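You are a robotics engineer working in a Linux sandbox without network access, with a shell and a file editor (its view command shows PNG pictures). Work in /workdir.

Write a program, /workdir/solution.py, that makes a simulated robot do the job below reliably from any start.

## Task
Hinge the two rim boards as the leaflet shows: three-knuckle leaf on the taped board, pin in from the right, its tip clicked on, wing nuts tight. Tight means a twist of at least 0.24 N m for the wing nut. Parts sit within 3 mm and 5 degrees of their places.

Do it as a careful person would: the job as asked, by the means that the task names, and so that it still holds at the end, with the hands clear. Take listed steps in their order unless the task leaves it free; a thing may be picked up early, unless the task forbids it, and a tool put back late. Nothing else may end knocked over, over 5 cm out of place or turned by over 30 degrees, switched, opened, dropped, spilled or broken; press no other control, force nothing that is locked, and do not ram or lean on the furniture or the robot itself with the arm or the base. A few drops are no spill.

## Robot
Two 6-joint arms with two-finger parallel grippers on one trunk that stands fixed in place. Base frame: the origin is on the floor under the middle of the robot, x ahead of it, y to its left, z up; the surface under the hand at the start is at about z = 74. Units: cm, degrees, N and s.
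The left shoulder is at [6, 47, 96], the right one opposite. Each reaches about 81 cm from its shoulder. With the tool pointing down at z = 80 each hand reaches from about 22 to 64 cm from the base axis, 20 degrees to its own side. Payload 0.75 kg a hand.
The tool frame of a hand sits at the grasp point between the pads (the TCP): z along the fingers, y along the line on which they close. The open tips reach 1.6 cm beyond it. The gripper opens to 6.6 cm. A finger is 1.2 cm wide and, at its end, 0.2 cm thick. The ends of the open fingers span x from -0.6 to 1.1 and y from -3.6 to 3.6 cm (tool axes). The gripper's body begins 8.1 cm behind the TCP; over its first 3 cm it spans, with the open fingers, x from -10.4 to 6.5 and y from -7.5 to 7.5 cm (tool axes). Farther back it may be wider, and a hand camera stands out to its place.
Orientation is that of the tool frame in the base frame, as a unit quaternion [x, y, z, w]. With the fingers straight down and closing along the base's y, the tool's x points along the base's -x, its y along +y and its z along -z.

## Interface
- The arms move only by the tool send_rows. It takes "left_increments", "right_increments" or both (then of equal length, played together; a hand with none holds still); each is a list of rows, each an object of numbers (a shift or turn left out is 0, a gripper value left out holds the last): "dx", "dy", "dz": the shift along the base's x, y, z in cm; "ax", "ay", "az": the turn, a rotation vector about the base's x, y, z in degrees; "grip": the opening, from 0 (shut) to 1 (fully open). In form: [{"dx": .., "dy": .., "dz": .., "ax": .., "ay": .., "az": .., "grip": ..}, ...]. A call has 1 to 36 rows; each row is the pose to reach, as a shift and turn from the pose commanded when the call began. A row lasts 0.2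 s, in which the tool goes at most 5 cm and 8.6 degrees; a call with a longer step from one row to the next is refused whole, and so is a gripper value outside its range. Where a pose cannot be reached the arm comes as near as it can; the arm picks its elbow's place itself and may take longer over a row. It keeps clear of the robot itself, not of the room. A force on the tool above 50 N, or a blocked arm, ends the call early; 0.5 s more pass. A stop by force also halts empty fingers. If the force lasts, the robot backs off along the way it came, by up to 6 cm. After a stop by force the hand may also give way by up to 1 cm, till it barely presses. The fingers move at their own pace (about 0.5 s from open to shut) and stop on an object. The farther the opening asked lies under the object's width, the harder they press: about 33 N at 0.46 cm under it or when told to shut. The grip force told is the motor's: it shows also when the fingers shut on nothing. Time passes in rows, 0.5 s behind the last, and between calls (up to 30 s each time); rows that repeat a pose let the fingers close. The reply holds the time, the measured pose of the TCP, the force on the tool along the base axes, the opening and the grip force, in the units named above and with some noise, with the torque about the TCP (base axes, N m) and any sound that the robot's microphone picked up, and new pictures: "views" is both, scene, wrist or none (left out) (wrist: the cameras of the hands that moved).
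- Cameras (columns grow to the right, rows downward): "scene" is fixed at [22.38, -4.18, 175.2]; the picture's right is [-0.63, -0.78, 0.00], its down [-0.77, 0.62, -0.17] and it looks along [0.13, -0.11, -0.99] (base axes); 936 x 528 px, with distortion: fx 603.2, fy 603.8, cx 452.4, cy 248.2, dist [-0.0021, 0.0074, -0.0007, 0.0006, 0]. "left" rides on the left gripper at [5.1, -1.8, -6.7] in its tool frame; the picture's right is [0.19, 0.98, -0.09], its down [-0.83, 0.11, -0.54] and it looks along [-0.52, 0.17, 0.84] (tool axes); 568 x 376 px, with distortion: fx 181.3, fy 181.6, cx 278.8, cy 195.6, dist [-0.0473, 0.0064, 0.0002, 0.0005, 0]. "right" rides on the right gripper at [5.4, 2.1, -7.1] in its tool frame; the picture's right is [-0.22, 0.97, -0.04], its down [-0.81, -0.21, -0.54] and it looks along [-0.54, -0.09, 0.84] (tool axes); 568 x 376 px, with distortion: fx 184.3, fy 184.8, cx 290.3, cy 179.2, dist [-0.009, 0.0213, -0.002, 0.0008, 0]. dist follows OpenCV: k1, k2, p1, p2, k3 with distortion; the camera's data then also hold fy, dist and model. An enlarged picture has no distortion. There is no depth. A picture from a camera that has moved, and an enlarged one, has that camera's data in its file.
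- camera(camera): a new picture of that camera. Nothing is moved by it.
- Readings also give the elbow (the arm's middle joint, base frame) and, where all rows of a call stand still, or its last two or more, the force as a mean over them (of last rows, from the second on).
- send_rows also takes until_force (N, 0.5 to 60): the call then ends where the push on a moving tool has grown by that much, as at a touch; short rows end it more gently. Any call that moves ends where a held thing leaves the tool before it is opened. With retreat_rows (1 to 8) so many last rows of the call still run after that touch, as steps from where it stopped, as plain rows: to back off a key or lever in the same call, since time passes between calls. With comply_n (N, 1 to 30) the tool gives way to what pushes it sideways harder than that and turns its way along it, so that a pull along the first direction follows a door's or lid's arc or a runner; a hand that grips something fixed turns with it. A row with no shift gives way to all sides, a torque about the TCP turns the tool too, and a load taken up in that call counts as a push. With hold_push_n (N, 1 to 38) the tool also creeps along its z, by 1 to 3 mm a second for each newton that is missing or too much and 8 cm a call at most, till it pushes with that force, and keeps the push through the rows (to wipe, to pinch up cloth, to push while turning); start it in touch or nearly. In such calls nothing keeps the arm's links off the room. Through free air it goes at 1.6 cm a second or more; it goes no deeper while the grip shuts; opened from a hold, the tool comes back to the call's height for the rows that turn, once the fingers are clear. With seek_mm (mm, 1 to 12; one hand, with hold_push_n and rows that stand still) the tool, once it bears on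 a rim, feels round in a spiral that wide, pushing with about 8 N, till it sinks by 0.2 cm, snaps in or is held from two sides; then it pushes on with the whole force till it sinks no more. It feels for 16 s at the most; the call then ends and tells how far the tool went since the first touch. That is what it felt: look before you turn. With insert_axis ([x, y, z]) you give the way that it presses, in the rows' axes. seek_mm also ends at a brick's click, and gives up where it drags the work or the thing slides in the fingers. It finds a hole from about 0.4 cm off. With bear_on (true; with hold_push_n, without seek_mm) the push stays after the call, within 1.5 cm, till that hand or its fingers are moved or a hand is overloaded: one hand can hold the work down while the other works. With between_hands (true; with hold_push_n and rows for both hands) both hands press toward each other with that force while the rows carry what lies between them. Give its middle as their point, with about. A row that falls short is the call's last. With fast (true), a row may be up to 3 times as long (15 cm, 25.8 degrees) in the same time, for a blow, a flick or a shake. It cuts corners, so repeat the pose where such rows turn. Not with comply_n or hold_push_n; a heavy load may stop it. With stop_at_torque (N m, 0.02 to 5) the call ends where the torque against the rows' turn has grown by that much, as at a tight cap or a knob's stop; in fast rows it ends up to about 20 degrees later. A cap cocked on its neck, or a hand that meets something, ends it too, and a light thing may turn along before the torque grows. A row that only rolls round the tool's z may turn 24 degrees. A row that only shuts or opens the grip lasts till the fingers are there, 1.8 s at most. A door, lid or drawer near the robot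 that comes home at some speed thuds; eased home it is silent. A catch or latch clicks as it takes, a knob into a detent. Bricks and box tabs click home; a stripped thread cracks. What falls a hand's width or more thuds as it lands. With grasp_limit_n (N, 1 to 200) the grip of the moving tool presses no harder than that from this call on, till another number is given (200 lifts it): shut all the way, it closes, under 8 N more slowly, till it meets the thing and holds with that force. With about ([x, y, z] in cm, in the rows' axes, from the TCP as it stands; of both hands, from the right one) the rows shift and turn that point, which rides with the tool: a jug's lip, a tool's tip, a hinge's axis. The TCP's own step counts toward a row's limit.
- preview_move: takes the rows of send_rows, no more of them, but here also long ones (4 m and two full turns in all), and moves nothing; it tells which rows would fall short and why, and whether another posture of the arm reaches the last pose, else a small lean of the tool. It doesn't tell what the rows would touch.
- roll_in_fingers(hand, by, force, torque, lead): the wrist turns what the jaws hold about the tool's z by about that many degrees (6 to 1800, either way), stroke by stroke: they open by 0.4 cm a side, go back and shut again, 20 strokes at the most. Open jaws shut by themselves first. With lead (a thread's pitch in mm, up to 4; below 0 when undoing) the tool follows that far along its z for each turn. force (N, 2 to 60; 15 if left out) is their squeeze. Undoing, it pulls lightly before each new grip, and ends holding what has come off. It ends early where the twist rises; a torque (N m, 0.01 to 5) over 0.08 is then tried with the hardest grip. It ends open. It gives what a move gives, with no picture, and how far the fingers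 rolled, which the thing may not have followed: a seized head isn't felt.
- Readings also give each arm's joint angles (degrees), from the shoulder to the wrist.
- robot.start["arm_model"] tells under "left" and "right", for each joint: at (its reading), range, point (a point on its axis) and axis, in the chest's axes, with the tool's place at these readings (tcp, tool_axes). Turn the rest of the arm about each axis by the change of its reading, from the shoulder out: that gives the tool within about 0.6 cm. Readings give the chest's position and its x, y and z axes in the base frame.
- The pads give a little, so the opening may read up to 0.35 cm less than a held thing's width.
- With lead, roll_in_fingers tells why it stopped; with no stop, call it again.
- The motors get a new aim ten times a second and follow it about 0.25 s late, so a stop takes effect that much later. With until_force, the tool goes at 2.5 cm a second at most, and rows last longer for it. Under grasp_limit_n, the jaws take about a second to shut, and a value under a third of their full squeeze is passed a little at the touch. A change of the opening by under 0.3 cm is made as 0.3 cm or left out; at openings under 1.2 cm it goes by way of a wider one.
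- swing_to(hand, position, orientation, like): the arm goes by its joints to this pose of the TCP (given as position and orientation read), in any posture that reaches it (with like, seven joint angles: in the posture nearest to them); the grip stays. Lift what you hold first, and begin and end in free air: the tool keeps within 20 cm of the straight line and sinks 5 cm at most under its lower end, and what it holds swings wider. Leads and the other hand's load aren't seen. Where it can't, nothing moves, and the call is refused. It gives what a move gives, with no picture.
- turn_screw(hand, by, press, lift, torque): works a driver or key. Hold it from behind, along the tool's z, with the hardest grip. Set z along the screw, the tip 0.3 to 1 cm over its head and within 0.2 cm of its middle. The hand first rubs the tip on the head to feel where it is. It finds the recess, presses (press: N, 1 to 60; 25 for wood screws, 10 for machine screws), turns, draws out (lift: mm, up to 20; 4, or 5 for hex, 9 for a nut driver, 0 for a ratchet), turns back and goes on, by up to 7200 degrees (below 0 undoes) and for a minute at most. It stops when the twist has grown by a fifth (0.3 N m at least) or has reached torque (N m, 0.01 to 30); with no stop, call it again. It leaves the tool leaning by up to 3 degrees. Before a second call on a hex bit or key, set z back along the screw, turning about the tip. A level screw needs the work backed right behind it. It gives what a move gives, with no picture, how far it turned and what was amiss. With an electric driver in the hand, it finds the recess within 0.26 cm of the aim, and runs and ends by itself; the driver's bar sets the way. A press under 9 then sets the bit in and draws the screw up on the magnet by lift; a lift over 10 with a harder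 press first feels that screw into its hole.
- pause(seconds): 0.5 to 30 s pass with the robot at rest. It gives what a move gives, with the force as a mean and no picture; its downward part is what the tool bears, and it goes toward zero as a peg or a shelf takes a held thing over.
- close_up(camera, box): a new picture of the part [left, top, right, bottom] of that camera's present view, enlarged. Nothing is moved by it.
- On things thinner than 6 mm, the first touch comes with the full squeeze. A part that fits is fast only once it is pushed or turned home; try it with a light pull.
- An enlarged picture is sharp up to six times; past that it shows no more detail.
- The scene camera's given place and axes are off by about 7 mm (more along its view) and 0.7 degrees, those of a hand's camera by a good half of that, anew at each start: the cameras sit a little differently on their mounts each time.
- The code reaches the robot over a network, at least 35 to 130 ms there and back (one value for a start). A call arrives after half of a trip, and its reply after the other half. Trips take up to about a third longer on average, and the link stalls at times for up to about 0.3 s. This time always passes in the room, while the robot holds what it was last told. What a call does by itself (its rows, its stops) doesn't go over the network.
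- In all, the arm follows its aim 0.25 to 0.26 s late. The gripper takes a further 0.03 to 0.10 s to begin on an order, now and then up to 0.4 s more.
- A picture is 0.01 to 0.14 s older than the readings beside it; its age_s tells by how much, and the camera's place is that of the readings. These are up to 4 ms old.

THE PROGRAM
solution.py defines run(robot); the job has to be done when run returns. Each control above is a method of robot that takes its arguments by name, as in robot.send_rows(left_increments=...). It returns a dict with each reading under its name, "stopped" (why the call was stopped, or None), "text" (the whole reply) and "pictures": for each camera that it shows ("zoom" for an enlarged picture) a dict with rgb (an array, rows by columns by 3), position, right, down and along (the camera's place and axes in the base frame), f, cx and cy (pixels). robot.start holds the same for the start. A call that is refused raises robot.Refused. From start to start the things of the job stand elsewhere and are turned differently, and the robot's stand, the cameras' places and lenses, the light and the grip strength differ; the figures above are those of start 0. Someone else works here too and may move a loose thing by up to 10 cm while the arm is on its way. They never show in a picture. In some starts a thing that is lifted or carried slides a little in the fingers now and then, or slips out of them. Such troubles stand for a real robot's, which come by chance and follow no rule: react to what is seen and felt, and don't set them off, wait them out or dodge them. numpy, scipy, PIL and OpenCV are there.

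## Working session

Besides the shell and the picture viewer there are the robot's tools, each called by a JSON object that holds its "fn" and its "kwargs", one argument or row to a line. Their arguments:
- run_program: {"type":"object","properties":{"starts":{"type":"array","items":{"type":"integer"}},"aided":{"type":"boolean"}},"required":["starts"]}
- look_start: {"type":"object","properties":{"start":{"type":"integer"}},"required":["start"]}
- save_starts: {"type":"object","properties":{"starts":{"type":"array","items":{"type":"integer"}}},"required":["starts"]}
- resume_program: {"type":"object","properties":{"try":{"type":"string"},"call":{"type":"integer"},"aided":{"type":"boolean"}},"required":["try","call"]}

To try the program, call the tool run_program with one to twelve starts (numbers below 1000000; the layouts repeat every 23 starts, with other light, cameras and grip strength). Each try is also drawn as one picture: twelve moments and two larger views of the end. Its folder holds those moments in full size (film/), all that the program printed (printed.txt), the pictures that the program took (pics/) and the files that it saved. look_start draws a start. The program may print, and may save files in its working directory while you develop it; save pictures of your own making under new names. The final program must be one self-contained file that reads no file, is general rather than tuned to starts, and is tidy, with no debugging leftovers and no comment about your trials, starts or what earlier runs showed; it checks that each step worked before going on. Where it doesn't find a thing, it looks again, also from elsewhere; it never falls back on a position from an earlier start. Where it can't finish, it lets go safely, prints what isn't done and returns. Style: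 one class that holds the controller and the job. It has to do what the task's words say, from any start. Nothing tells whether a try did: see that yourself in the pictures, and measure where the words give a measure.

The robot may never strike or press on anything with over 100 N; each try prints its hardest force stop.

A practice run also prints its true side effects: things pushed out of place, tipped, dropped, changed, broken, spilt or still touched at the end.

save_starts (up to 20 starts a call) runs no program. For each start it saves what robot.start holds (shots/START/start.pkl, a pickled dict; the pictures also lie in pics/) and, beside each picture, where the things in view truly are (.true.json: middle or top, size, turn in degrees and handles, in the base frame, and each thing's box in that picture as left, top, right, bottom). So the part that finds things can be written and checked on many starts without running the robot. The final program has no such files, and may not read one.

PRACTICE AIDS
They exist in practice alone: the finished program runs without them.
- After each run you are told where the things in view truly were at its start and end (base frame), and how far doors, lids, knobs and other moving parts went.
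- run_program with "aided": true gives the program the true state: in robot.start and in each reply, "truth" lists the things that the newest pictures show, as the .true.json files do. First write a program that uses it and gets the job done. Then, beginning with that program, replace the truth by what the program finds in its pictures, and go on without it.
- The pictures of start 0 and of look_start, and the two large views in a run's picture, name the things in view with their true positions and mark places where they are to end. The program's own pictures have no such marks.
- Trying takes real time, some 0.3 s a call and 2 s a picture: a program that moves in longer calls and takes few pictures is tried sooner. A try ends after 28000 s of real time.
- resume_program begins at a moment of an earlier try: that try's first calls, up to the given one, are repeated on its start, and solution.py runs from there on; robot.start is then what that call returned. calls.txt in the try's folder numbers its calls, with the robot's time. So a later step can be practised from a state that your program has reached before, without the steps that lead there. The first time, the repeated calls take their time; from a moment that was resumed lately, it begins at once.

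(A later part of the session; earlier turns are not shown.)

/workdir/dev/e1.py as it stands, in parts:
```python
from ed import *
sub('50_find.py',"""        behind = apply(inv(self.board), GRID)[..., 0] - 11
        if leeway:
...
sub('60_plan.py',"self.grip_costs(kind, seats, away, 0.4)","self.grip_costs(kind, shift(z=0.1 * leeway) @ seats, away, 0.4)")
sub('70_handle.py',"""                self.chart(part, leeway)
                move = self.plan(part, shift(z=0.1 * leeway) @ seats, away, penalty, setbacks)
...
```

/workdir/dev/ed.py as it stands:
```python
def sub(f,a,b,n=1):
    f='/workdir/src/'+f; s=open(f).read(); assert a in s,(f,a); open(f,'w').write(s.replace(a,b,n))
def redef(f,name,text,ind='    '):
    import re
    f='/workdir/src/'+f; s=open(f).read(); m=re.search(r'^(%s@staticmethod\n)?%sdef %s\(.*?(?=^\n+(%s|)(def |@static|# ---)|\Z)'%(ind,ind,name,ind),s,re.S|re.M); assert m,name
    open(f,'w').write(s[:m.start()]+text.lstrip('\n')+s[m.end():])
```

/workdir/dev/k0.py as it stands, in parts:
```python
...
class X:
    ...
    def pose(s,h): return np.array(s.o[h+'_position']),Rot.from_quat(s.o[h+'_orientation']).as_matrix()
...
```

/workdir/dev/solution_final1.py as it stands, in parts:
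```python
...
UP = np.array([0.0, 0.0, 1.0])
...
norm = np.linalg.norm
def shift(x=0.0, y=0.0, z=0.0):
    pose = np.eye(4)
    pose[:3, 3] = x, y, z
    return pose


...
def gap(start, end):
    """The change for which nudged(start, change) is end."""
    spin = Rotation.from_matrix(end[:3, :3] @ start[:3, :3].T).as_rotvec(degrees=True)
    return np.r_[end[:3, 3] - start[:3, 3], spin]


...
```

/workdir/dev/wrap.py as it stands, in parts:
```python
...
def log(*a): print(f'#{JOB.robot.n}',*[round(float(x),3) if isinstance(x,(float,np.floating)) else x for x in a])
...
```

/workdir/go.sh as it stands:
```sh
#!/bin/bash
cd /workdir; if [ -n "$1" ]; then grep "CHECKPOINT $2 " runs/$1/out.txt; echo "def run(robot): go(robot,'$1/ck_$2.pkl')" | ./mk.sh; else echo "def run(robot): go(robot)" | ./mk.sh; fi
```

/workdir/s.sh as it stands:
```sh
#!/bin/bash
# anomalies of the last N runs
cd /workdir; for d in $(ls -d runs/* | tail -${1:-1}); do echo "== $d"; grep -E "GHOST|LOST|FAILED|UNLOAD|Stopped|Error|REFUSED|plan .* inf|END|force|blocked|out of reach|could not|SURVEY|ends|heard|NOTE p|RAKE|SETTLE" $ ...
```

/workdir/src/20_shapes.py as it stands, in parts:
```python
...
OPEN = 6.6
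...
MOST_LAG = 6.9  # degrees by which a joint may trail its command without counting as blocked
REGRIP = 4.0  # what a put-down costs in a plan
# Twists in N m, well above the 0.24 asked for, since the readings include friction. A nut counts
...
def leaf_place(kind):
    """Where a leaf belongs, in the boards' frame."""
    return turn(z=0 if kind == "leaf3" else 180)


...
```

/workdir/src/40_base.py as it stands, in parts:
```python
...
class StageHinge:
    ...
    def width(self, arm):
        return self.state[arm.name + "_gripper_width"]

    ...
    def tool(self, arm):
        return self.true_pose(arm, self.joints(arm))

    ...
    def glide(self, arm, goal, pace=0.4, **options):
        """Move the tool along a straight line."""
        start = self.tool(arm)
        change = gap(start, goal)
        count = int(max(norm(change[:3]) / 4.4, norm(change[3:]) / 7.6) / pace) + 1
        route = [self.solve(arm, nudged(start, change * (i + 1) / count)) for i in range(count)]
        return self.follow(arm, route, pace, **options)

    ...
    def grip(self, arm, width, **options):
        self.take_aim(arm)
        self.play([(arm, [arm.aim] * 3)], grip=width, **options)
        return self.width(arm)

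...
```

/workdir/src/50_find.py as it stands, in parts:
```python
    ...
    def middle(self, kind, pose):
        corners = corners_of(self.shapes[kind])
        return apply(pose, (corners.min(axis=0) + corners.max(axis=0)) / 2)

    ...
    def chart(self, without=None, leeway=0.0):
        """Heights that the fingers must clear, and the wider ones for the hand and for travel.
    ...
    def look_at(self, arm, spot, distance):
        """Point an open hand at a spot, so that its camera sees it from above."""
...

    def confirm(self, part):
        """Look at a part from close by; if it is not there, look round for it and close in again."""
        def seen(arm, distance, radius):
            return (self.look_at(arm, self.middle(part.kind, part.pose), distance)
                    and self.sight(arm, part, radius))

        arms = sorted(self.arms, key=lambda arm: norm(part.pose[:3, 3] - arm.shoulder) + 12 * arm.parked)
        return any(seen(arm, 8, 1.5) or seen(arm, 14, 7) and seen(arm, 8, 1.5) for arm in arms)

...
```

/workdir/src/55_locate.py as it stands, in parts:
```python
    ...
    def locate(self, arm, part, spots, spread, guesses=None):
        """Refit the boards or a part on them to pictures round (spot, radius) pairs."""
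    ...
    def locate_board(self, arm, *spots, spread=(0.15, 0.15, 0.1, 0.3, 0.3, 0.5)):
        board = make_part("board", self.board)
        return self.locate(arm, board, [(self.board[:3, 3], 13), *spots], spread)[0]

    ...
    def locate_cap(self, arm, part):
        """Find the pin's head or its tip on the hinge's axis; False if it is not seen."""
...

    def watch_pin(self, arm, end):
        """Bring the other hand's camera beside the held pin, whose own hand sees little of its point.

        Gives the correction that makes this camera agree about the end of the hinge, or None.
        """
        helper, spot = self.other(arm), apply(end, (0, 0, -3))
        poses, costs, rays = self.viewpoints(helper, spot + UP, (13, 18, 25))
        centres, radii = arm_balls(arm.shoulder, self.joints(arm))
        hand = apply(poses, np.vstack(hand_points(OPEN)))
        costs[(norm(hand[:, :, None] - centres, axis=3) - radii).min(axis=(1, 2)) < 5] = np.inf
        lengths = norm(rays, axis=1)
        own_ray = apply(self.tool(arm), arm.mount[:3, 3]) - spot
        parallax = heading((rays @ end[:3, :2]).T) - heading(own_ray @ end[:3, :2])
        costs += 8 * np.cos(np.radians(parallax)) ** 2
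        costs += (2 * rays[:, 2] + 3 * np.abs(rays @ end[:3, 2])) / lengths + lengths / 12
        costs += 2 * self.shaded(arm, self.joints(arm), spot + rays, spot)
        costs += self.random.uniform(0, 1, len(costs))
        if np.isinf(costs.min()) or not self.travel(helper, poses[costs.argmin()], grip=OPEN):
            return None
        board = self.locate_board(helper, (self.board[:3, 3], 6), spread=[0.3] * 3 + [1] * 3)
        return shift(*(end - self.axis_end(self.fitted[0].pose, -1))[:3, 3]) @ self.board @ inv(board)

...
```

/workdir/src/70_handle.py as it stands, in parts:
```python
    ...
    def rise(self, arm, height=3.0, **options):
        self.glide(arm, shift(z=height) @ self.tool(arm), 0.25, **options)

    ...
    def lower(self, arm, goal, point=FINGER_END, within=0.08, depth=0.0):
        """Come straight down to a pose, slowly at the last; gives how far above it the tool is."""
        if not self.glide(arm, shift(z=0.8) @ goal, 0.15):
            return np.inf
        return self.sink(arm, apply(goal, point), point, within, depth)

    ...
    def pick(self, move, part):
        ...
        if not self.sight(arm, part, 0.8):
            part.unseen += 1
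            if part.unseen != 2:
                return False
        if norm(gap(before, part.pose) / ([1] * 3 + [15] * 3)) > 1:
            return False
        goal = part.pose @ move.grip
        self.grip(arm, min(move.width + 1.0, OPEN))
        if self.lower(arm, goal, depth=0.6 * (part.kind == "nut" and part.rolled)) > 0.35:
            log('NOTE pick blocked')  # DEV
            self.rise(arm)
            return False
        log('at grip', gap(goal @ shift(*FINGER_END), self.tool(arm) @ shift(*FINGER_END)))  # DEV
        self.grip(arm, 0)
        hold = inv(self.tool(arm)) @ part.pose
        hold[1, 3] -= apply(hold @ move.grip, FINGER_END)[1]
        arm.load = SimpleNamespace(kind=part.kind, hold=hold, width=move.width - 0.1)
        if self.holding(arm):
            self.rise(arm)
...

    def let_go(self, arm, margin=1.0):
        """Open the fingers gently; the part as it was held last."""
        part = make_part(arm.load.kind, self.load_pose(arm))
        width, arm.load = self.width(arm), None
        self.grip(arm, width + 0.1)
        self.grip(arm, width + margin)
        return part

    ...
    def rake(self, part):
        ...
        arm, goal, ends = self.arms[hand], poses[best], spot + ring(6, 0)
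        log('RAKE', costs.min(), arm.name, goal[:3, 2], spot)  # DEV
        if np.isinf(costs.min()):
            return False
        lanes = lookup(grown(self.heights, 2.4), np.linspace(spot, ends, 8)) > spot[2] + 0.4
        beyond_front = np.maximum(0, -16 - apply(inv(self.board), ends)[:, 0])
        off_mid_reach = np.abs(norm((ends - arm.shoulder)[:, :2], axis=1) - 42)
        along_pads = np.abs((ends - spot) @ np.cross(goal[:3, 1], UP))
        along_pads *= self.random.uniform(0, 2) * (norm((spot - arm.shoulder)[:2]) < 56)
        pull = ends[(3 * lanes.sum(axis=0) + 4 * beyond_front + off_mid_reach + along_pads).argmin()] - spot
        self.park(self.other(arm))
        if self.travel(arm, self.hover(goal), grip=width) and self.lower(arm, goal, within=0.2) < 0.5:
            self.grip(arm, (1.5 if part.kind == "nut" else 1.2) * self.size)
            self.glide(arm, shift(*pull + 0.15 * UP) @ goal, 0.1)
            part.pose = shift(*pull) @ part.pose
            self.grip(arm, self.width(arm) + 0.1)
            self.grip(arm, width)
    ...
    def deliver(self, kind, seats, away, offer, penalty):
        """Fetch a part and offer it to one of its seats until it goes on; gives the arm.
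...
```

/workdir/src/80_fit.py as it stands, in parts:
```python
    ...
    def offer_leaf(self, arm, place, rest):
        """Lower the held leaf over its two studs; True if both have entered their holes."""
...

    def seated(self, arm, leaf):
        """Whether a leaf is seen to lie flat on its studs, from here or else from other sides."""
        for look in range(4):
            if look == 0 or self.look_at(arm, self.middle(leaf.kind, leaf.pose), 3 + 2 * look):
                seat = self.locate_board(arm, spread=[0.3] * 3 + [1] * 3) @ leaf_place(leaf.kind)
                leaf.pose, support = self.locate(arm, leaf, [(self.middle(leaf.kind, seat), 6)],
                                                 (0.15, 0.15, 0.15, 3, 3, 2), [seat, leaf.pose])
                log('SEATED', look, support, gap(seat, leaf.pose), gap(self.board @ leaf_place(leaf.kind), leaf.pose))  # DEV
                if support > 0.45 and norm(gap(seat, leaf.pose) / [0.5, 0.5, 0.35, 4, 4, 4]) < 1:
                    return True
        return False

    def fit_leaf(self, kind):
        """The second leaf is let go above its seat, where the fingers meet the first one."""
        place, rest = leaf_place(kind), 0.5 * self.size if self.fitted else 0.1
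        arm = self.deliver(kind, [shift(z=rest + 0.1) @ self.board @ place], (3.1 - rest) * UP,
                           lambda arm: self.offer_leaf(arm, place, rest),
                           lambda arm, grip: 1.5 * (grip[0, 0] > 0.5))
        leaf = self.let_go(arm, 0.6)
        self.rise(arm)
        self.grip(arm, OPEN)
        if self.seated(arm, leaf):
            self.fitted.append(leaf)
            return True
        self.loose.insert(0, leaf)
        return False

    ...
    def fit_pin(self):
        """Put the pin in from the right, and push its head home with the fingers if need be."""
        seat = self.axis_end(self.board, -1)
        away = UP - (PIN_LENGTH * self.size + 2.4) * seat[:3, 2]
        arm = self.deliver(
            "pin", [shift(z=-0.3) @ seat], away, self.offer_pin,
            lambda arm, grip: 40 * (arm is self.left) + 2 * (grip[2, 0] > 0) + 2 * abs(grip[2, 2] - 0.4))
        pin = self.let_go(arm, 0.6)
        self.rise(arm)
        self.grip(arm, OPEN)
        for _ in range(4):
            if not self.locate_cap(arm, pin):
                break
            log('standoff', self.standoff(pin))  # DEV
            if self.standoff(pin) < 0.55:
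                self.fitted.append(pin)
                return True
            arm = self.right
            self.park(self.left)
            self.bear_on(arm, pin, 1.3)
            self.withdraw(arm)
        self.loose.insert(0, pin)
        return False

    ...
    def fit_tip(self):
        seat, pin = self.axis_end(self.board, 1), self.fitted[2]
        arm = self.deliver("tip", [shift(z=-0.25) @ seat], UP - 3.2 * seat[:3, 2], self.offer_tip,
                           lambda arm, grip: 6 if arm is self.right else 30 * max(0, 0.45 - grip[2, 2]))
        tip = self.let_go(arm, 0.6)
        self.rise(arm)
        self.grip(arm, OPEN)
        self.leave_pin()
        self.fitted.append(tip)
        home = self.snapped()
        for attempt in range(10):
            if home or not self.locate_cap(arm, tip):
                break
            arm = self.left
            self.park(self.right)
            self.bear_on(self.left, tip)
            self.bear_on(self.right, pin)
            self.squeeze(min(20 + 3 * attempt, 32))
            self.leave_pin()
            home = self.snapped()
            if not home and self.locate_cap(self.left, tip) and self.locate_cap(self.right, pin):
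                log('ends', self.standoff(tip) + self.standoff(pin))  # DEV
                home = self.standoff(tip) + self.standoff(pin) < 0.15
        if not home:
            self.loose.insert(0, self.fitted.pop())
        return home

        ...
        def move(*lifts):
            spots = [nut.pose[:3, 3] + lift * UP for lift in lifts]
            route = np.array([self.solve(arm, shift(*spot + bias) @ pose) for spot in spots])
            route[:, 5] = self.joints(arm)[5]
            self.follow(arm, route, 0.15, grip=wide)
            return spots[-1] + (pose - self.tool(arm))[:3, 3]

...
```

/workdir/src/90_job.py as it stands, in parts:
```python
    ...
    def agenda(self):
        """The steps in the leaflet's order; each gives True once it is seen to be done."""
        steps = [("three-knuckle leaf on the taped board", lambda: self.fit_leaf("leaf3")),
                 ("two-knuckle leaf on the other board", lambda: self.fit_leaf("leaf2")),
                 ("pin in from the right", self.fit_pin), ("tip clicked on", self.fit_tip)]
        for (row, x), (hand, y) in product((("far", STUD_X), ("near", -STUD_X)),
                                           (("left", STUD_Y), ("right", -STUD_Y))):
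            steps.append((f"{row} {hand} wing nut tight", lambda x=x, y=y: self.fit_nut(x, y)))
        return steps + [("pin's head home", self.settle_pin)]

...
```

View /workdir/dev/a.jpg

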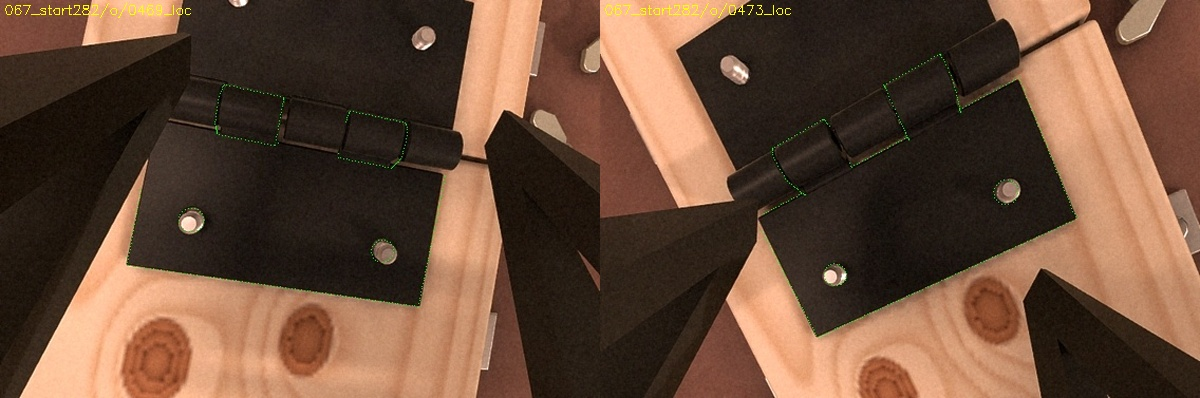

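```bash
cd /workdir && python3 - <<'E'
import sys; sys.path.insert(0,'dev')
from ed import *
redef('80_fit.py','seated','''
    def seated(self, arm, leaf):
        """Whether a leaf is seen to lie flat on its studs."""
        for _ in self.looks(arm, self.middle(leaf.kind, leaf.pose)):
            seat = self.locate_board(arm, spread=[0.3] * 3 + [1] * 3) @ leaf_place(leaf.kind)
            leaf.pose, support = self.locate(arm, leaf, [(self.middle(leaf.kind, seat), 6)],
                                             (0.15, 0.15, 0.15, 3, 3, 2), [seat, leaf.pose])
            log('SEATED', leaf.kind, support, gap(seat, leaf.pose))  # DEV
            if support > 0.45 and norm(gap(seat, leaf.pose) / [0.5, 0.5, 0.35, 4, 4, 4]) < 1:
                return True
        return False
''')
redef('80_fit.py','fit_leaf','''
    def fit_leaf(self, count):
        """Fit the first leaf that is not on; True if so many leaves are then seen to be seated.

        The second leaf is let go above its seat, where the fingers meet the other one.
        """
        kind = "leaf2" if any(leaf.kind == "leaf3" for leaf in self.fitted) else "leaf3"
        place, rest = leaf_place(kind), 0.5 * self.size if self.fitted else 0.1
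        arm = self.deliver(kind, [shift(z=rest + 0.1) @ self.board @ place], (3.1 - rest) * UP,
                           lambda arm: self.offer_leaf(arm, place, rest),
                           lambda arm, grip: 1.5 * (grip[0, 0] > 0.5))
        self.fitted.insert(kind == "leaf2", self.let_go(arm, 0.6))
        self.rise(arm)
        self.grip(arm, OPEN)
        self.chart()
        for index in reversed(range(len(self.fitted))):
            if not self.seated(arm, self.fitted[index]):
                self.loose.insert(0, self.fitted.pop(index))
        return len(self.fitted) == count
''')
sub('90_job.py','self.fit_leaf("leaf3")','self.fit_leaf(1)')
sub('90_job.py','self.fit_leaf("leaf2")','self.fit_leaf(2)')
sub('50_find.py','    def confirm(self, part):','''    def looks(self, arm, spot):
        """Yields with the hand where it is, and then at other places from which it sees a spot."""
        yield
        for distance in (5, 7, 9):
            if self.look_at(arm, spot, distance):
                yield

    def confirm(self, part):''')
sub('55_locate.py','    def watch_pin(self, arm, end):','''    def find_cap(self, arm, part):
        return any(self.locate_cap(arm, part) for _ in self.looks(arm, part.pose[:3, 3]))

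    def watch_pin(self, arm, end):''')
sub('80_fit.py','            if not self.locate_cap(arm, pin):\n                break','            if not self.find_cap(arm, pin):\n                break')
sub('80_fit.py','if home or not self.locate_cap(arm, tip):','if home or not self.find_cap(arm, tip):')
sub('70_handle.py','''        if self.lower(arm, goal, depth=0.6 * (part.kind == "nut" and part.rolled)) > 0.35:
            log('NOTE pick blocked')  # DEV
''','''        short = self.lower(arm, goal, depth=0.6 * (part.kind == "nut" and part.rolled))
        if short > 0.35:
            log('NOTE pick blocked')  # DEV
            if short < 0.55 and part.kind.startswith("leaf"):
                self.tug(arm, part, move.width)
''')
sub('70_handle.py','    def let_go(self, arm, margin=1.0):','''    def tug(self, arm, part, width):
        """Slide a far leaf nearer, with fingers that sit too high on it to lift it."""
        way = (arm.shoulder - part.pose[:3, 3]) * [1, 1, 0]
        if norm(way) > FAR:
            self.grip(arm, 0)
            log('NOTE p tug', self.width(arm), width, norm(way))  # DEV
            if abs(self.width(arm) - width) < 0.45:
                pull = shift(*3 * way / norm(way))
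                self.glide(arm, shift(z=0.15) @ pull @ self.tool(arm), 0.1)
                part.pose = pull @ part.pose
            self.grip(arm, min(width + 1.0, OPEN))

    def let_go(self, arm, margin=1.0):''')
sub('70_handle.py','(norm((spot - arm.shoulder)[:2]) < 56)','(norm((spot - arm.shoulder)[:2]) < FAR)')
sub('20_shapes.py','REGRIP = 4.0','FAR = 56.0  # beyond this distance from its shoulder a hand has few ways to grip\nREGRIP = 4.0')
E
./go.sh; grep -n "fitted\[0\]" src/*; grep -n "def park" -A14 src/40_base.py; grep -n "def grip" -A12 src/40_base.py
```

```text
src/55_locate.py:32:        leaf = self.fitted[0]
src/55_locate.py:39:        return self.axis_end(self.fitted[0].pose, 1 if part.kind == "tip" else -1)
src/55_locate.py:80:        return shift(*(end - self.axis_end(self.fitted[0].pose, -1))[:3, 3]) @ self.board @ inv(board)
270:    def park(self, arm):
271-        """Fold an arm away, to where it hides the least of the table."""
272-        if not arm.parked:
273-            self.withdraw(arm)
274-            table = box(range(28, 68, 3), range(-36, 36, 3), [75])
275-            poses = [shift(*arm.shoulder) @ turn(z=-arm.side * bearing) @ pointing((21, 0, z), 0, 0)
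276-                     for z in (2, -5) for bearing in (0, 20, 40, 55)]
277-            self.travel(arm, min(poses, key=lambda pose: self.shaded(
278-                arm, inverse(arm.shoulder, pose), table).sum()))
279-            arm.parked = True
280-
281-    # ------------------------------------------------------------ pictures
282-
283-    def photo(self, arm, target, radius):
284-        """An enlarged picture round a point, by an arm's camera or (None) the scene camera."""
233:    def grip(self, arm, width, **options):
234-        self.take_aim(arm)
235-        self.play([(arm, [arm.aim] * 3)], grip=width, **options)
236-        return self.width(arm)
237-
238-    def travel(self, arm, goal, **options):
239-        """Go by the joints to a pose, lifting the hand and its load over what is in the way."""
240-        start, end = self.joints(arm), self.solve(arm, goal)
241-        route = np.array([start] + self.steps(arm, start, end, 0.6 if arm.load else 0.85))
242-        points = np.vstack(hand_points(self.width(arm)))
243-        if arm.load:
244-            points = np.vstack([points, apply(arm.load.hold, corners_of(self.shapes[arm.load.kind]))])
245-        spots = apply(np.array([self.true_pose(arm, q) for q in route]), points)
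```

```bash
cd /workdir && cat mk.sh part.sh; grep -n "^def go" -A22 solution.py
```

```text
#!/bin/bash
# development build: sources + wrapper + experiment read from stdin
cd /workdir; cat src/*.py dev/wrap.py - > solution.py; python3 -m py_compile solution.py
#!/bin/bash
# resume build limited to the first N agenda steps
cd /workdir; ./go.sh $1 $2; sed -i "s/^def run(robot): go(robot,\(.*\))$/def run(robot):\n    _a=StageHinge.agenda; StageHinge.agenda=lambda s:_a(s)[:$3]; go(robot,\1)/" solution.py
2261:def go(robot,ck=None):
2262-    j=begin(robot,ck)
2263-    if ck and 'ck_cal' in ck: upgrade(j)
2264-    j.heard=''; j.random=getattr(j,'random',np.random.default_rng(0)); j.done=len(j.fitted)
2265-    for a in j.arms: a.bearing=None
2266-    try:
2267-        if ck and 'ck_cal' in ck: j.align_scene(); j.survey(); checkpoint('s0')
2268-        j.run()
2269-    except Exception: traceback.print_exc(file=sys.stdout)
2270-    log('END',j.done,'t',j.state['t'],'real',round(time.time()-T0))
2271-def mid(robot,ck,n,steps,setup=None):
2272-    j=begin(robot,ck); j.robot.n=n; j.state=robot.start; j.heard=''; j.done=len(j.fitted)
2273-    for a in j.arms: a.aim=None; a.parked=False; a.bearing=None
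2274-    _a=StageHinge.agenda; StageHinge.agenda=lambda s:_a(s)[:steps]
2275-    try:
2276-        if setup: setup(j)
2277-        j.run()
2278-    except Exception: traceback.print_exc(file=sys.stdout)
2279-    log('END',j.done,'t',j.state['t'],'real',round(time.time()-T0))
2280-def run(robot): go(robot)
```

{"fn": "run_program", "kwargs": {
  "starts": [282,241,248,190,236,276,277,278,279,280]
}}

```text
start 282: the program ran to its end; ended at 2251 s after 1317 calls; force stops 0; side effects: none; picture: runs/068_start282/film.png
truly, at the start (base frame, cm): three-knuckle stage hinge leaf middle [55.7, 19.6, 77.3], turned 22.0 degrees; two-knuckle stage hinge leaf middle [65.4, 9.7, 77.3], turned -78.0 degrees; ball-head pin middle [38.6, 1.9, 76.3], turned -10.0 degrees; pin tip middle [53.6, 7.2, 75.7], turned 125.0 degrees; wing nut middle [50.5, -14.8, 75.4], turned 139.0 degrees; wing nut middle [41.6, -22.1, 75.4], turned 169.0 degrees; wing nut middle [52.9, -19.9, 75.4], turned -121.0 degrees; wing nut middle [55.3, -24.3, 75.4], turned -74.0 degrees; pin rest middle [38.4, 2.1, 75.7], turned -148.0 degrees
truly, at the end (base frame, cm): three-knuckle stage hinge leaf middle [57.3, -7.1, 79.4], turned -126.0 degrees; two-knuckle stage hinge leaf middle [53.6, -4.5, 79.4], turned -126.0 degrees; ball-head pin middle [55.2, -6.1, 79.5], turned -37.0 degrees; pin tip middle [58.8, -1.2, 79.5], turned 143.0 degrees; wing nut middle [60.0, -5.5, 79.9], turned -45.0 degrees; wing nut middle [56.5, -10.3, 79.9], turned -73.0 degrees; wing nut middle [50.8, -6.3, 79.9], turned -22.0 degrees; wing nut middle [54.3, -1.4, 79.9], turned -53.0 degrees

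start 241: the program ran to its end; ended at 2368 s after 1265 calls; force stops 1, the hardest at 55 N; side effects: none; picture: runs/068_start241/film.png
truly, at the start (base frame, cm): three-knuckle stage hinge leaf middle [42.8, 12.8, 76.5], turned 101.0 degrees; two-knuckle stage hinge leaf middle [52.8, 20.3, 76.5], turned -63.0 degrees; ball-head pin middle [32.2, -12.2, 75.5], turned -176.0 degrees; pin tip middle [33.6, 4.6, 74.9], turned -140.0 degrees; wing nut middle [39.1, -9.4, 74.6], turned 30.0 degrees; wing nut middle [47.7, -19.7, 74.6], turned -180.0 degrees; wing nut middle [54.3, -13.9, 74.6], turned 160.0 degrees; wing nut middle [43.4, -17.1, 74.6], turned -89.0 degrees; pin rest middle [32.3, -12.4, 74.9], turned -86.0 degrees; leaf rest middle [48.0, 16.4, 74.8], turned -55.0 degrees; cross screwdriver middle [48.0, 30.3, 75.5], turned -6.0 degrees; cross-head screw middle [53.1, 39.0, 76.0], turned -84.0 degrees
truly, at the end (base frame, cm): three-knuckle stage hinge leaf middle [55.1, -0.8, 78.7], turned -94.0 degrees; two-knuckle stage hinge leaf middle [50.5, -0.6, 78.7], turned -94.0 degrees; ball-head pin middle [52.8, -1.0, 78.8], turned 176.0 degrees; pin tip middle [53.2, 5.0, 78.8], turned -4.0 degrees; wing nut middle [49.0, -3.6, 79.1], turned 139.0 degrees; wing nut middle [56.2, -4.0, 79.1], turned 138.0 degrees; wing nut middle [56.6, 2.1, 79.1], turned -106.0 degrees; wing nut middle [49.5, 2.5, 79.1], turned -131.0 degrees; wedge middle [43.5, 44.5, 74.8], turned -29.0 degrees; eye hook middle [39.3, 67.2, 76.2], turned -79.0 degrees; cross screwdriver middle [48.0, 30.3, 75.5], turned -6.0 degrees; cross-head screw middle [53.1, 39.0, 76.0], turned -84.0 degrees; cross-head screw middle [56.8, 39.4, 76.0], turned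 -84.0 degrees; screw block middle [58.6, 39.6, 75.0], turned -84.0 degrees; cross-head screw middle [60.5, 39.8, 76.0], turned -84.0 degrees; pin rest middle [32.3, -12.4, 74.9], turned -86.0 degrees

start 248: the program ran to its end; ended at 2296 s after 1072 calls; force stops 0; side effects: none; picture: runs/068_start248/film.png
truly, at the start (base frame, cm): three-knuckle stage hinge leaf middle [48.9, 5.2, 77.1], turned -155.0 degrees; two-knuckle stage hinge leaf middle [60.1, 1.8, 77.1], turned -144.0 degrees; ball-head pin middle [35.4, -15.4, 76.2], turned 21.0 degrees; pin tip middle [35.0, -7.5, 75.6], turned 119.0 degrees; wing nut middle [49.3, -23.7, 75.4], turned 172.0 degrees; wing nut middle [32.8, -27.7, 75.4], turned -42.0 degrees; wing nut middle [46.0, -19.0, 75.4], turned 149.0 degrees; wing nut middle [47.5, -33.8, 75.4], turned 91.0 degrees; pin rest middle [35.4, -15.7, 75.7], turned -69.0 degrees; leaf rest middle [55.0, 3.6, 75.6], turned -109.0 degrees; cross screwdriver middle [53.8, 16.9, 76.4], turned -20.0 degrees; cross-head screw middle [54.5, 27.3, 76.8], turned -114.0 degrees; cross-head screw middle [57.9, 25.8, 76.8], turned -114.0 degrees; screw block middle [56.2, 26.5, 75.8], turned -114.0 degrees; cross-head screw middle [61.3, 24.3, 76.8], turned -114.0 degrees; leaflet middle [73.9, -20.2, 87.5], turned -100.0 degrees
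truly, at the end (base frame, cm): three-knuckle stage hinge leaf middle [51.8, -11.4, 79.1], turned -104.0 degrees; two-knuckle stage hinge leaf middle [57.7, 0.0, 76.9], turned -150.0 degrees; ball-head pin middle [35.4, -15.4, 76.2], turned 21.0 degrees; pin tip middle [35.0, -7.5, 75.6], turned 119.0 degrees; wing nut middle [49.3, -23.7, 75.4], turned 172.0 degrees; wing nut middle [32.8, -27.7, 75.4], turned -42.0 degrees; wing nut middle [46.0, -19.0, 75.4], turned 149.0 degrees; wing nut middle [47.5, -33.8, 75.4], turned 91.0 degrees; wedge middle [48.3, 42.9, 75.7], turned -39.0 degrees; eye hook middle [50.5, 57.4, 77.1], turned -107.0 degrees; cross-head screw middle [51.1, 28.8, 76.8], turned -114.0 degrees; pin rest middle [35.4, -15.7, 75.7], turned -69.0 degrees; cross-head screw middle [54.5, 27.3, 76.8], turned -114.0 degrees; screw block middle [56.2, 26.5, 75.8], turned -114.0 degrees; cross-head screw middle [57.9, 25.8, 76.8], turned -114.0 degrees; hanger block middle [64.2, 59.0, 79.4], turned -148.0 degrees

start 190: the program ran to its end; ended at 2262 s after 1312 calls; force stops 0; side effects: none; picture: runs/068_start190/film.png
truly, at the start (base frame, cm): three-knuckle stage hinge leaf middle [55.7, 19.6, 77.3], turned 22.0 degrees; two-knuckle stage hinge leaf middle [65.4, 9.7, 77.3], turned -78.0 degrees; ball-head pin middle [38.6, 1.9, 76.3], turned -10.0 degrees; pin tip middle [53.6, 7.1, 75.7], turned 131.0 degrees; wing nut middle [50.5, -14.8, 75.4], turned 139.0 degrees; wing nut middle [41.6, -22.1, 75.4], turned 169.0 degrees; wing nut middle [52.9, -19.9, 75.4], turned -121.0 degrees; wing nut middle [55.3, -24.3, 75.4], turned -74.0 degrees; pin rest middle [38.4, 2.1, 75.7], turned -148.0 degrees;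 leaf rest middle [61.1, 14.2, 75.6], turned -138.0 degrees
truly, at the end (base frame, cm): three-knuckle stage hinge leaf middle [57.2, -7.2, 79.4], turned -126.0 degrees; two-knuckle stage hinge leaf middle [53.6, -4.6, 79.4], turned -126.0 degrees; ball-head pin middle [55.2, -6.2, 79.5], turned -36.0 degrees; pin tip middle [58.7, -1.3, 79.5], turned -39.0 degrees; wing nut middle [56.5, -10.3, 79.9], turned -58.0 degrees; wing nut middle [60.0, -5.5, 79.9], turned -31.0 degrees; wing nut middle [54.3, -1.4, 79.9], turned -50.0 degrees; wing nut middle [50.8, -6.3, 79.9], turned -18.0 degrees

start 236: the program ran to its end; ended at 3042 s after 1706 calls; force stops 2, the hardest at 60 N; side effects: none; picture: runs/068_start236/film.png
truly, at the start (base frame, cm): three-knuckle stage hinge leaf middle [55.7, 19.6, 77.3], turned 22.0 degrees; two-knuckle stage hinge leaf middle [65.4, 9.7, 77.3], turned -78.0 degrees; ball-head pin middle [38.6, 1.9, 76.3], turned -10.0 degrees; pin tip middle [53.3, 7.9, 75.5], turned 40.0 degrees; wing nut middle [50.5, -14.8, 75.4], turned 139.0 degrees; wing nut middle [41.6, -22.1, 75.4], turned 169.0 degrees; wing nut middle [52.9, -19.9, 75.4], turned -121.0 degrees; wing nut middle [55.3, -24.3, 75.4], turned -74.0 degrees; pin rest middle [38.4, 2.1, 75.7], turned -148.0 degrees; leaf rest middle [61.1, 14.2, 75.6], turned -138.0 degrees; cross screwdriver middle [67.1, 25.9, 76.3], turned -37.0 degrees
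truly, at the end (base frame, cm): three-knuckle stage hinge leaf middle [57.2, -7.1, 79.4], turned -125.0 degrees; two-knuckle stage hinge leaf middle [53.6, -4.5, 79.4], turned -125.0 degrees; ball-head pin middle [55.2, -6.1, 79.5], turned 145.0 degrees; pin tip middle [58.6, -1.3, 79.5], turned 144.0 degrees; wing nut middle [60.0, -5.5, 79.9], turned -43.0 degrees; wing nut middle [54.3, -1.4, 79.9], turned -57.0 degrees; wing nut middle [50.8, -6.3, 79.9], turned -89.0 degrees; wing nut middle [56.5, -10.3, 79.9], turned -78.0 degrees

start 276: the program ran to its end; ended at 2043 s after 1165 calls; force stops 0; side effects: none; picture: runs/068_start276/film.png
truly, at the start (base frame, cm): three-knuckle stage hinge leaf middle [39.2, 6.2, 76.5], turned 98.0 degrees; two-knuckle stage hinge leaf middle [49.8, 1.9, 76.5], turned 103.0 degrees; ball-head pin middle [32.1, -16.1, 75.4], turned -29.0 degrees; pin tip middle [38.1, -4.3, 74.7], turned 93.0 degrees; wing nut middle [38.1, -30.6, 74.6], turned 141.0 degrees; wing nut middle [27.6, -30.3, 74.6], turned 11.0 degrees; wing nut middle [46.8, -37.0, 74.6], turned -66.0 degrees; wing nut middle [51.2, -44.2, 74.6], turned -33.0 degrees; leaf rest middle [45.0, 3.4, 74.9], turned -110.0 degrees; cross screwdriver middle [47.0, 15.8, 75.4], turned -44.0 degrees; pin rest middle [31.9, -16.3, 74.9], turned -119.0 degrees; wedge middle [44.0, 30.8, 74.8], turned -55.0 degrees; screw block middle [59.7, 23.7, 74.9], turned -80.0 degrees; leaflet middle [71.3, -15.5, 86.7], turned -93.0 degrees; cross-head screw middle [64.8, 24.7, 75.9], turned -80.0 degrees
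truly, at the end (base frame, cm): three-knuckle stage hinge leaf middle [49.3, -16.6, 78.4], turned -102.0 degrees; two-knuckle stage hinge leaf middle [45.1, -15.6, 78.4], turned -103.0 degrees; ball-head pin middle [47.2, -16.5, 78.5], turned -12.0 degrees; pin tip middle [48.4, -10.8, 78.5], turned -11.0 degrees; wing nut middle [44.6, -12.6, 78.8], turned -69.0 degrees; wing nut middle [49.9, -19.7, 78.8], turned 119.0 degrees; wing nut middle [51.1, -14.1, 78.8], turned -95.0 degrees; wing nut middle [43.3, -18.2, 78.8], turned 143.0 degrees; eye hook middle [45.6, 45.9, 76.1], turned -51.0 degrees; wedge middle [44.0, 30.8, 74.8], turned -55.0 degrees; pin rest middle [32.1, -16.4, 74.9], turned -118.0 degrees; hanger block middle [63.5, 51.4, 78.2], turned 167.0 degrees; cross-head screw middle [54.7, 22.8, 75.9], turned -80.0 degrees; cross screwdriver middle [47.0, 15.8, 75.4], turned -44.0 degrees; cross-head screw middle [58.0, 23.4, 75.9], turned -80.0 degrees

start 277: the program ran to its end; ended at 1979 s after 1114 calls; force stops 0; side effects: none; picture: runs/068_start277/film.png
truly, at the start (base frame, cm): three-knuckle stage hinge leaf middle [43.2, 21.3, 76.7], turned -55.0 degrees; two-knuckle stage hinge leaf middle [55.3, 18.2, 76.7], turned 89.0 degrees; ball-head pin middle [29.5, -1.2, 75.7], turned -4.0 degrees; pin tip middle [35.8, 11.2, 75.1], turned -10.0 degrees; wing nut middle [30.2, -11.8, 74.8], turned 17.0 degrees; wing nut middle [35.1, -18.7, 74.8], turned 77.0 degrees; wing nut middle [40.1, -9.8, 74.8], turned -75.0 degrees; wing nut middle [39.3, -22.1, 74.8], turned -93.0 degrees; pin rest middle [29.4, -1.5, 75.1], turned -94.0 degrees; leaf rest middle [49.5, 19.5, 75.1], turned -108.0 degrees; cross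 screwdriver middle [49.4, 30.1, 75.7], turned -14.0 degrees; leaflet middle [66.5, -3.2, 86.8], turned -104.0 degrees; cross-head screw middle [52.8, 36.7, 76.1], turned -100.0 degrees; cross-head screw middle [56.2, 36.1, 76.1], turned -100.0 degrees
truly, at the end (base frame, cm): three-knuckle stage hinge leaf middle [47.7, -2.0, 78.8], turned -104.0 degrees; two-knuckle stage hinge leaf middle [43.4, -0.9, 78.8], turned -104.0 degrees; ball-head pin middle [45.5, -1.7, 78.9], turned 166.0 degrees; pin tip middle [46.9, 3.9, 78.9], turned -15.0 degrees; wing nut middle [48.2, -5.2, 79.2], turned -53.0 degrees; wing nut middle [41.5, -3.5, 79.2], turned 21.0 degrees; wing nut middle [49.7, 0.5, 79.2], turned -5.0 degrees; wing nut middle [43.0, 2.2, 79.2], turned 20.0 degrees; wedge middle [47.3, 47.1, 75.0], turned -7.0 degrees; eye hook middle [46.9, 61.3, 76.3], turned -62.0 degrees; cross-head screw middle [52.8, 36.7, 76.1], turned -100.0 degrees; cross screwdriver middle [49.4, 30.1, 75.7], turned -14.0 degrees; cross-head screw middle [56.2, 36.1, 76.1], turned -100.0 degrees; screw block middle [58.0, 35.8, 75.1], turned -100.0 degrees; cross-head screw middle [59.7, 35.5, 76.1], turned -100.0 degrees; leaf rest middle [49.5, 19.5, 75.1], turned -108.0 degrees

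start 278: the program ran to its end; ended at 2463 s after 1512 calls; force stops 0; side effects: none; picture: runs/068_start278/film.png
truly, at the start (base frame, cm): three-knuckle stage hinge leaf middle [36.2, 27.8, 77.1], turned -88.0 degrees; two-knuckle stage hinge leaf middle [48.0, 29.9, 77.1], turned 164.0 degrees; ball-head pin middle [29.4, -0.1, 76.1], turned -21.0 degrees; pin tip middle [26.1, 17.3, 75.3], turned -171.0 degrees; wing nut middle [37.9, -1.4, 75.1], turned -22.0 degrees; wing nut middle [35.2, -9.8, 75.1], turned 27.0 degrees; wing nut middle [55.5, 1.5, 75.1], turned -161.0 degrees; wing nut middle [50.6, -6.1, 75.1], turned 97.0 degrees; pin rest middle [29.3, -0.3, 75.5], turned -111.0 degrees; leaf rest middle [41.6, 29.2, 75.4], turned -80.0 degrees; cross screwdriver middle [31.7, 43.7, 76.0], turned -19.0 degrees; cross-head screw middle [41.9, 51.9, 76.5], turned -63.0 degrees; cross-head screw middle [45.2, 53.6, 76.5], turned -63.0 degrees; screw block middle [43.6, 52.7, 75.5], turned -63.0 degrees; leaflet middle [72.1, 11.1, 87.9], turned -89.0 degrees
truly, at the end (base frame, cm): three-knuckle stage hinge leaf middle [45.9, 12.0, 79.3], turned -85.0 degrees; two-knuckle stage hinge leaf middle [41.2, 11.5, 79.3], turned -84.0 degrees; ball-head pin middle [43.6, 11.4, 79.4], turned -175.0 degrees; pin tip middle [43.0, 17.4, 79.4], turned 6.0 degrees; wing nut middle [46.9, 15.2, 79.7], turned 5.0 degrees; wing nut middle [39.7, 14.4, 79.7], turned -53.0 degrees; wing nut middle [47.5, 9.0, 79.7], turned -111.0 degrees; wing nut middle [40.3, 8.3, 79.7], turned -8.0 degrees; cross screwdriver middle [31.7, 43.7, 76.0], turned -19.0 degrees; screw block middle [43.6, 52.7, 75.5], turned -63.0 degrees; wedge middle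 [23.5, 64.8, 75.4], turned 26.0 degrees; leaf rest middle [41.6, 29.2, 75.4], turned -80.0 degrees; hanger block middle [37.6, 81.0, 79.0], turned -174.0 degrees; eye hook middle [19.4, 80.2, 76.7], turned -76.0 degrees; leaflet middle [62.0, 66.8, 87.9], turned -84.0 degrees

start 279: the program ran to its end; ended at 2540 s after 1391 calls; force stops 0; side effects: none; picture: runs/068_start279/film.png
truly, at the start (base frame, cm): three-knuckle stage hinge leaf middle [36.3, 24.9, 76.8], turned -56.0 degrees; two-knuckle stage hinge leaf middle [46.2, 27.0, 76.8], turned 76.0 degrees; ball-head pin middle [40.4, -15.1, 75.8], turned 1.0 degrees; pin tip middle [35.9, 5.9, 75.1], turned 147.0 degrees; wing nut middle [50.2, -16.9, 75.0], turned -45.0 degrees; wing nut middle [32.1, -9.4, 75.2], turned -50.0 degrees; wing nut middle [59.3, -9.6, 75.0], turned 49.0 degrees; wing nut middle [64.7, -19.3, 75.0], turned 33.0 degrees; pin rest middle [40.4, -15.4, 75.3], turned -89.0 degrees; leaf rest middle [41.4, 25.7, 75.2], turned -84.0 degrees; cross screwdriver middle [39.8, 34.1, 75.8], turned 10.0 degrees
truly, at the end (base frame, cm): three-knuckle stage hinge leaf middle [51.1, 4.1, 78.7], turned -81.0 degrees; two-knuckle stage hinge leaf middle [47.0, 3.4, 78.7], turned -80.0 degrees; ball-head pin middle [49.1, 3.5, 78.8], turned -170.0 degrees; pin tip middle [48.2, 8.9, 78.8], turned 11.0 degrees; wing nut middle [51.8, 7.0, 79.1], turned 16.0 degrees; wing nut middle [46.3, 0.4, 79.1], turned 46.0 degrees; wing nut middle [52.7, 1.5, 79.1], turned 95.0 degrees; wing nut middle [45.4, 5.9, 79.1], turned -73.0 degrees; cross-head screw middle [35.5, 43.4, 76.2], turned -81.0 degrees; wedge middle [30.2, 54.5, 75.2], turned 25.0 degrees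; cross-head screw middle [38.8, 43.9, 76.2], turned -81.0 degrees; cross-head screw middle [42.1, 44.4, 76.2], turned -81.0 degrees; screw block middle [40.5, 44.2, 75.3], turned -81.0 degrees; cross screwdriver middle [39.8, 34.1, 75.8], turned 10.0 degrees; eye hook middle [28.2, 67.2, 76.4], turned -77.0 degrees; hanger block middle [38.3, 72.4, 78.5], turned -170.0 degrees

start 280: the program ran to its end; ended at 2418 s after 1486 calls; force stops 0; side effects: none; picture: runs/068_start280/film.png
truly, at the start (base frame, cm): three-knuckle stage hinge leaf middle [37.6, 21.8, 75.6], turned -68.0 degrees; two-knuckle stage hinge leaf middle [46.6, 24.6, 75.6], turned 72.0 degrees; ball-head pin middle [37.7, -6.4, 74.6], turned -5.0 degrees; pin tip middle [33.7, 13.9, 73.9], turned 91.0 degrees; wing nut middle [44.0, -4.0, 73.8], turned 3.0 degrees; wing nut middle [36.5, -15.5, 73.8], turned 7.0 degrees; wing nut middle [51.5, -5.0, 74.1], turned 16.0 degrees; wing nut middle [63.3, -5.2, 73.8], turned -14.0 degrees; leaf rest middle [42.9, 23.6, 74.0], turned -76.0 degrees; pin rest middle [37.6, -6.7, 74.1], turned -95.0 degrees; cross screwdriver middle [43.7, 34.7, 74.8], turned 13.0 degrees; cross-head screw middle [45.3, 43.2, 75.3], turned -109.0 degrees; cross-head screw middle [38.1, 45.7, 75.3], turned -109.0 degrees; cross-head screw middle [49.0, 42.0, 75.3], turned -109.0 degrees; screw block middle [43.5, 43.8, 74.3], turned -109.0 degrees
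truly, at the end (base frame, cm): three-knuckle stage hinge leaf middle [54.1, 9.7, 77.6], turned -82.0 degrees; two-knuckle stage hinge leaf middle [50.0, 9.0, 77.6], turned -82.0 degrees; ball-head pin middle [52.1, 9.0, 77.7], turned -172.0 degrees; pin tip middle [51.3, 14.5, 77.7], turned -172.0 degrees; wing nut middle [54.9, 12.6, 78.0], turned 0.0 degrees; wing nut middle [55.8, 7.0, 78.0], turned -135.0 degrees; wing nut middle [49.2, 5.9, 78.0], turned 122.0 degrees; wing nut middle [48.3, 11.5, 78.0], turned 20.0 degrees; wedge middle [28.1, 53.3, 74.1], turned -34.0 degrees; cross-head screw middle [38.1, 45.7, 75.3], turned -109.0 degrees; cross-head screw middle [41.7, 44.5, 75.3], turned -109.0 degrees; screw block middle [43.5, 43.8, 74.3], turned -109.0 degrees; cross-head screw middle [45.3, 43.2, 75.3], turned -109.0 degrees; cross screwdriver middle [43.7, 34.7, 74.8], turned 13.0 degrees; cross-head screw middle [49.0, 42.0, 75.3], turned -109.0 degrees; eye hook middle [24.1, 75.3, 75.6], turned -77.0 degrees
```

```bash
cd /workdir; ./s.sh 10 520; grep -E "leaf2|tug|blocked" runs/068_start248/out.txt | grep -v SURVEY | tr -s ' ' | cut -c1-140 | head -24; grep -h SEATED runs/068_*/out.txt | tr -d '[]' | awk '{n=sqrt(($5/.5)^2+($6/.5)^2+($7/.35)^2+($8/4)^2+($9/4)^2+($10/4)^2); printf "%s:%.2f/%.2f ", substr($3,5), $4, n}'
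```

```text
== runs/068_start190
#99 SURVEY|#195 NOTE pick blocked|#196 NOTE p tug 4.36 4.374 71.252| #616 ['heard: snap']|#1310 SETTLE 0.034|#1312 END 9 t 2262.0 real 2685|

== runs/068_start236
#98 SURVEY|#142 UNLOAD leaf3 1.71|#172 LOST AT PICK 0.0 1.676|#198 UNLOAD leaf3 0.0|#232 SURVEY|#351 OFFER FAILED leaf3|#351 UNLOAD leaf3 1.71|#376 LOST AT PICK 0.0 1.676|#448 OFFER FAILED leaf3|#580 NOTE pick blocked|#581 NOTE p tug 4.35 4.376 71.299| #619 ["left OOR the arm can't take that pose from this posture; short by 0.0 cm and 4.0 degrees)"]| #772 ['(left hand) 60 N|#772 NOTE pick blocked| #782 ['(left hand) 50 N|#782 NOTE pick blocked| #1003 ['heard: snap']|#1592 OFFER FAILED nut|#1704 SETTLE 0.006|#1706 E

== runs/068_start241
#98 SURVEY| #424 ['heard: snap']| #675 ['(left hand) 55 N|#1263 SETTLE 0.098|#1265 END 9 t 2367.7 real 2858|

== runs/068_start248
#97 SURVEY|#203 NOTE pick blocked|#204 NOTE p tug 4.03 4.063 72.639|#209 inf leaf2|#236 SURVEY|#238 inf leaf2|#268 SURVEY|#270 inf leaf2|#297 SURVEY|#299 inf leaf2|#327 SURVEY|#329 inf leaf2|#356 SURVEY|#358 inf leaf2|#385 SURVEY|#387 inf leaf2|#414 SURVEY|#416 inf leaf2|#443 SURVEY|#445 inf leaf2|#474 SURVEY|#476 inf leaf2|#503 SURVEY|#505 inf leaf2|#533 SURVEY|#535 inf leaf2|#563 SURVEY|#565 inf leaf2|#596 SURVEY|#598 inf leaf2|#625 SURVEY|#627 inf leaf2|#655 SURVEY|#657 inf leaf2|#684 SURVEY|#686 inf leaf2|#715 

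== runs/068_start276
#100 SURVEY|#222 OFFER FAILED leaf2| #501 ['heard: snap']| #1155 ["right OOR the arm can't take that pose from this posture; short by 0.0 cm and 4.0 degrees)"]|#1163 SETTLE -0.054|#1165 END 9 t 2042.9 real 2587|

== runs/068_start277
#98 SURVEY|#328 GHOST tip [35.76 11. 75.23]|#355 SURVEY| #459 ['heard: snap']|#495 inf nut|#495 RAKE 1.152|#1112 SETTLE 0.003|#1114 END 9 t 1978.5 real 2452|

== runs/068_start278
#100 SURVEY|#221 OFFER FAILED leaf2|#309 OFFER FAILED leaf2|#407 OFFER FAILED leaf2| #615 ['heard: snap']|#795 inf nut|#795 RAKE 5.45|#1509 SETTLE -0.11|#1512 END 9 t 2463.3 real 2829|

== runs/068_start279
#101 SURVEY|#216 OFFER FAILED leaf2| #560 ['heard: snap']|#755 inf nut|#755 RAKE 2.212|#775 inf nut|#775 RAKE 2.014|#995 inf nut|#995 RAKE 2.636|#1389 SETTLE -0.047|#1391 END 9 t 2539.7 real 3228|

== runs/068_start280
#101 SURVEY|#141 OFFER FAILED leaf3|#283 OFFER FAILED pin|#349 OFFER FAILED pin|#398 OFFER FAILED pin|#398 UNLOAD pin 1.3|#470 OFFER FAILED pin| #795 ['heard: snap']|#1169 inf nut|#1169 RAKE 7.25| #1338 ["left OOR the arm can't take that pose from this posture; short by 0.0 cm and 3.0 degrees)"]| #1474 ["left OOR the arm can't take that pose from this posture; short by 0.0 cm and 3.0 degrees)"]|#1484 SETTLE -0.006|#1486 END 9 t 2418.1 real 2942|

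== runs/068_start282
#98 SURVEY|#191 NOTE pick blocked|#192 NOTE p tug 4.35 4.371 71.195|#212 NOTE pick blocked|#231 NOTE pick blocked|#249 NOTE pick blocked|#263 NOTE pick blocked|#279 NOTE pick blocked|#296 NOTE pick blocked|#325 NOTE pick blocked|#326 NOTE p tug 4.35 4.371 69.447| #680 ['heard: snap']|#1315 SETTLE -0.006|#1317 END 9 t 2251.1 real 2606|

#180 sight leaf2 0.95 [-0.8 -0.34 1.63 -0.44 -1.04 -0.49] h 1.635 [-0.02 -0.01 1. ] 1.0
#180 plan leaf2 26.929 right 4.063 30.606 (array([ 37.97, -27.46, 75.6 ]), 0, 30)
#183 sight leaf2 0.918 [-0.01 -0.01 0.02 -0.24 -0.31 -0.08] h 1.651 [-0.02 -0.01 1. ] 1.0
#203 NOTE pick blocked
#204 NOTE p tug 4.03 4.063 72.639
#209 sight leaf2 0.814 [-0.11 0.38 -0.55 19.13 -5.53 -3.81] h 1.099 [ 0.2 -0.27 0.94] 1.0
#209 plan leaf2 inf left 4.947 58.294 None
#238 sight leaf2 0.905 [ 0.02 0.04 -0.07 1.4 0.68 0.54] h 1.03 [ 0.22 -0.27 0.94] 1.0
#238 plan leaf2 inf left 4.947 59.841 None
#270 sight leaf2 0.879 [ 0.03 -0.02 -0. -0.05 -0.12 -0.1 ] h 1.026 [ 0.22 -0.27 0.94] 1.0
#270 plan leaf2 inf left 4.947 59.752 None
#299 sight leaf2 0.868 [-0.02 0.03 0.03 -0.24 -0.13 -0.04] h 1.057 [ 0.22 -0.27 0.94] 1.0
#299 plan leaf2 inf left 4.947 59.481 None
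#329 sight leaf2 0.871 [ 0.02 -0.03 -0.02 0.52 0.29 0.09] h 1.04 [ 0.23 -0.27 0.93] 1.0
#329 plan leaf2 inf left 4.947 60.071 None
#358 sight leaf2 0.918 [-0.02 0.01 -0.02 0.14 0.17 0.05] h 1.016 [ 0.23 -0.27 0.93] 1.0
#358 plan leaf2 inf left 4.947 60.264 None
#387 sight leaf2 0.92 [-0.01 0.01 -0.01 0.24 0. 0.17] h 1.001 [ 0.24 -0.27 0.93] 1.0
#387 plan leaf2 inf left 4.947 60.489 None
#416 sight leaf2 0.864 [ 0.04 0. 0.02 -0.37 -0.31 -0.23] h 1.025 [ 0.23 -0.28 0.93] 1.0
#416 plan leaf2 inf left 4.947 60.039 None
#445 sight leaf2 0.916 [ 0.04 -0.07 0.03 -0.26 -0.3 -0.23] h 1.051 [ 0.22 -0.28 0.93] 1.0
#445 plan leaf2 inf left 4.947 59.698 None
#476 sight leaf2 0.915 [-0.06 0.02 -0.03 0.44 0.56 0.29] h 1.025 [ 0.23 -0.27 0.93] 1.0
3:0.92/0.22 2:0.89/0.95 3:0.88/0.29 3:0.35/1.01 3:0.84/3.31 3:0.89/3.76 3:0.93/3.97 3:0.87/0.21 2:0.82/0.27 3:0.85/0.44 3:0.91/0.30 2:0.93/0.33 3:0.86/0.33 3:0.95/0.41 3:0.89/0.52 2:0.84/0.32 3:0.84/0.28 3:0.94/0.34 2:0.92/0.16 3:0.95/0.18 3:0.94/0.31 2:0.89/0.24 3:0.91/0.23 3:0.85/0.19 2:0.91/0.22 3:0.91/0.40 3:0.96/0.28 2:0.92/0.46 3:0.94/0.26 3:0.92/0.15 2:0.91/0.26 3:0.88/0.35 
```

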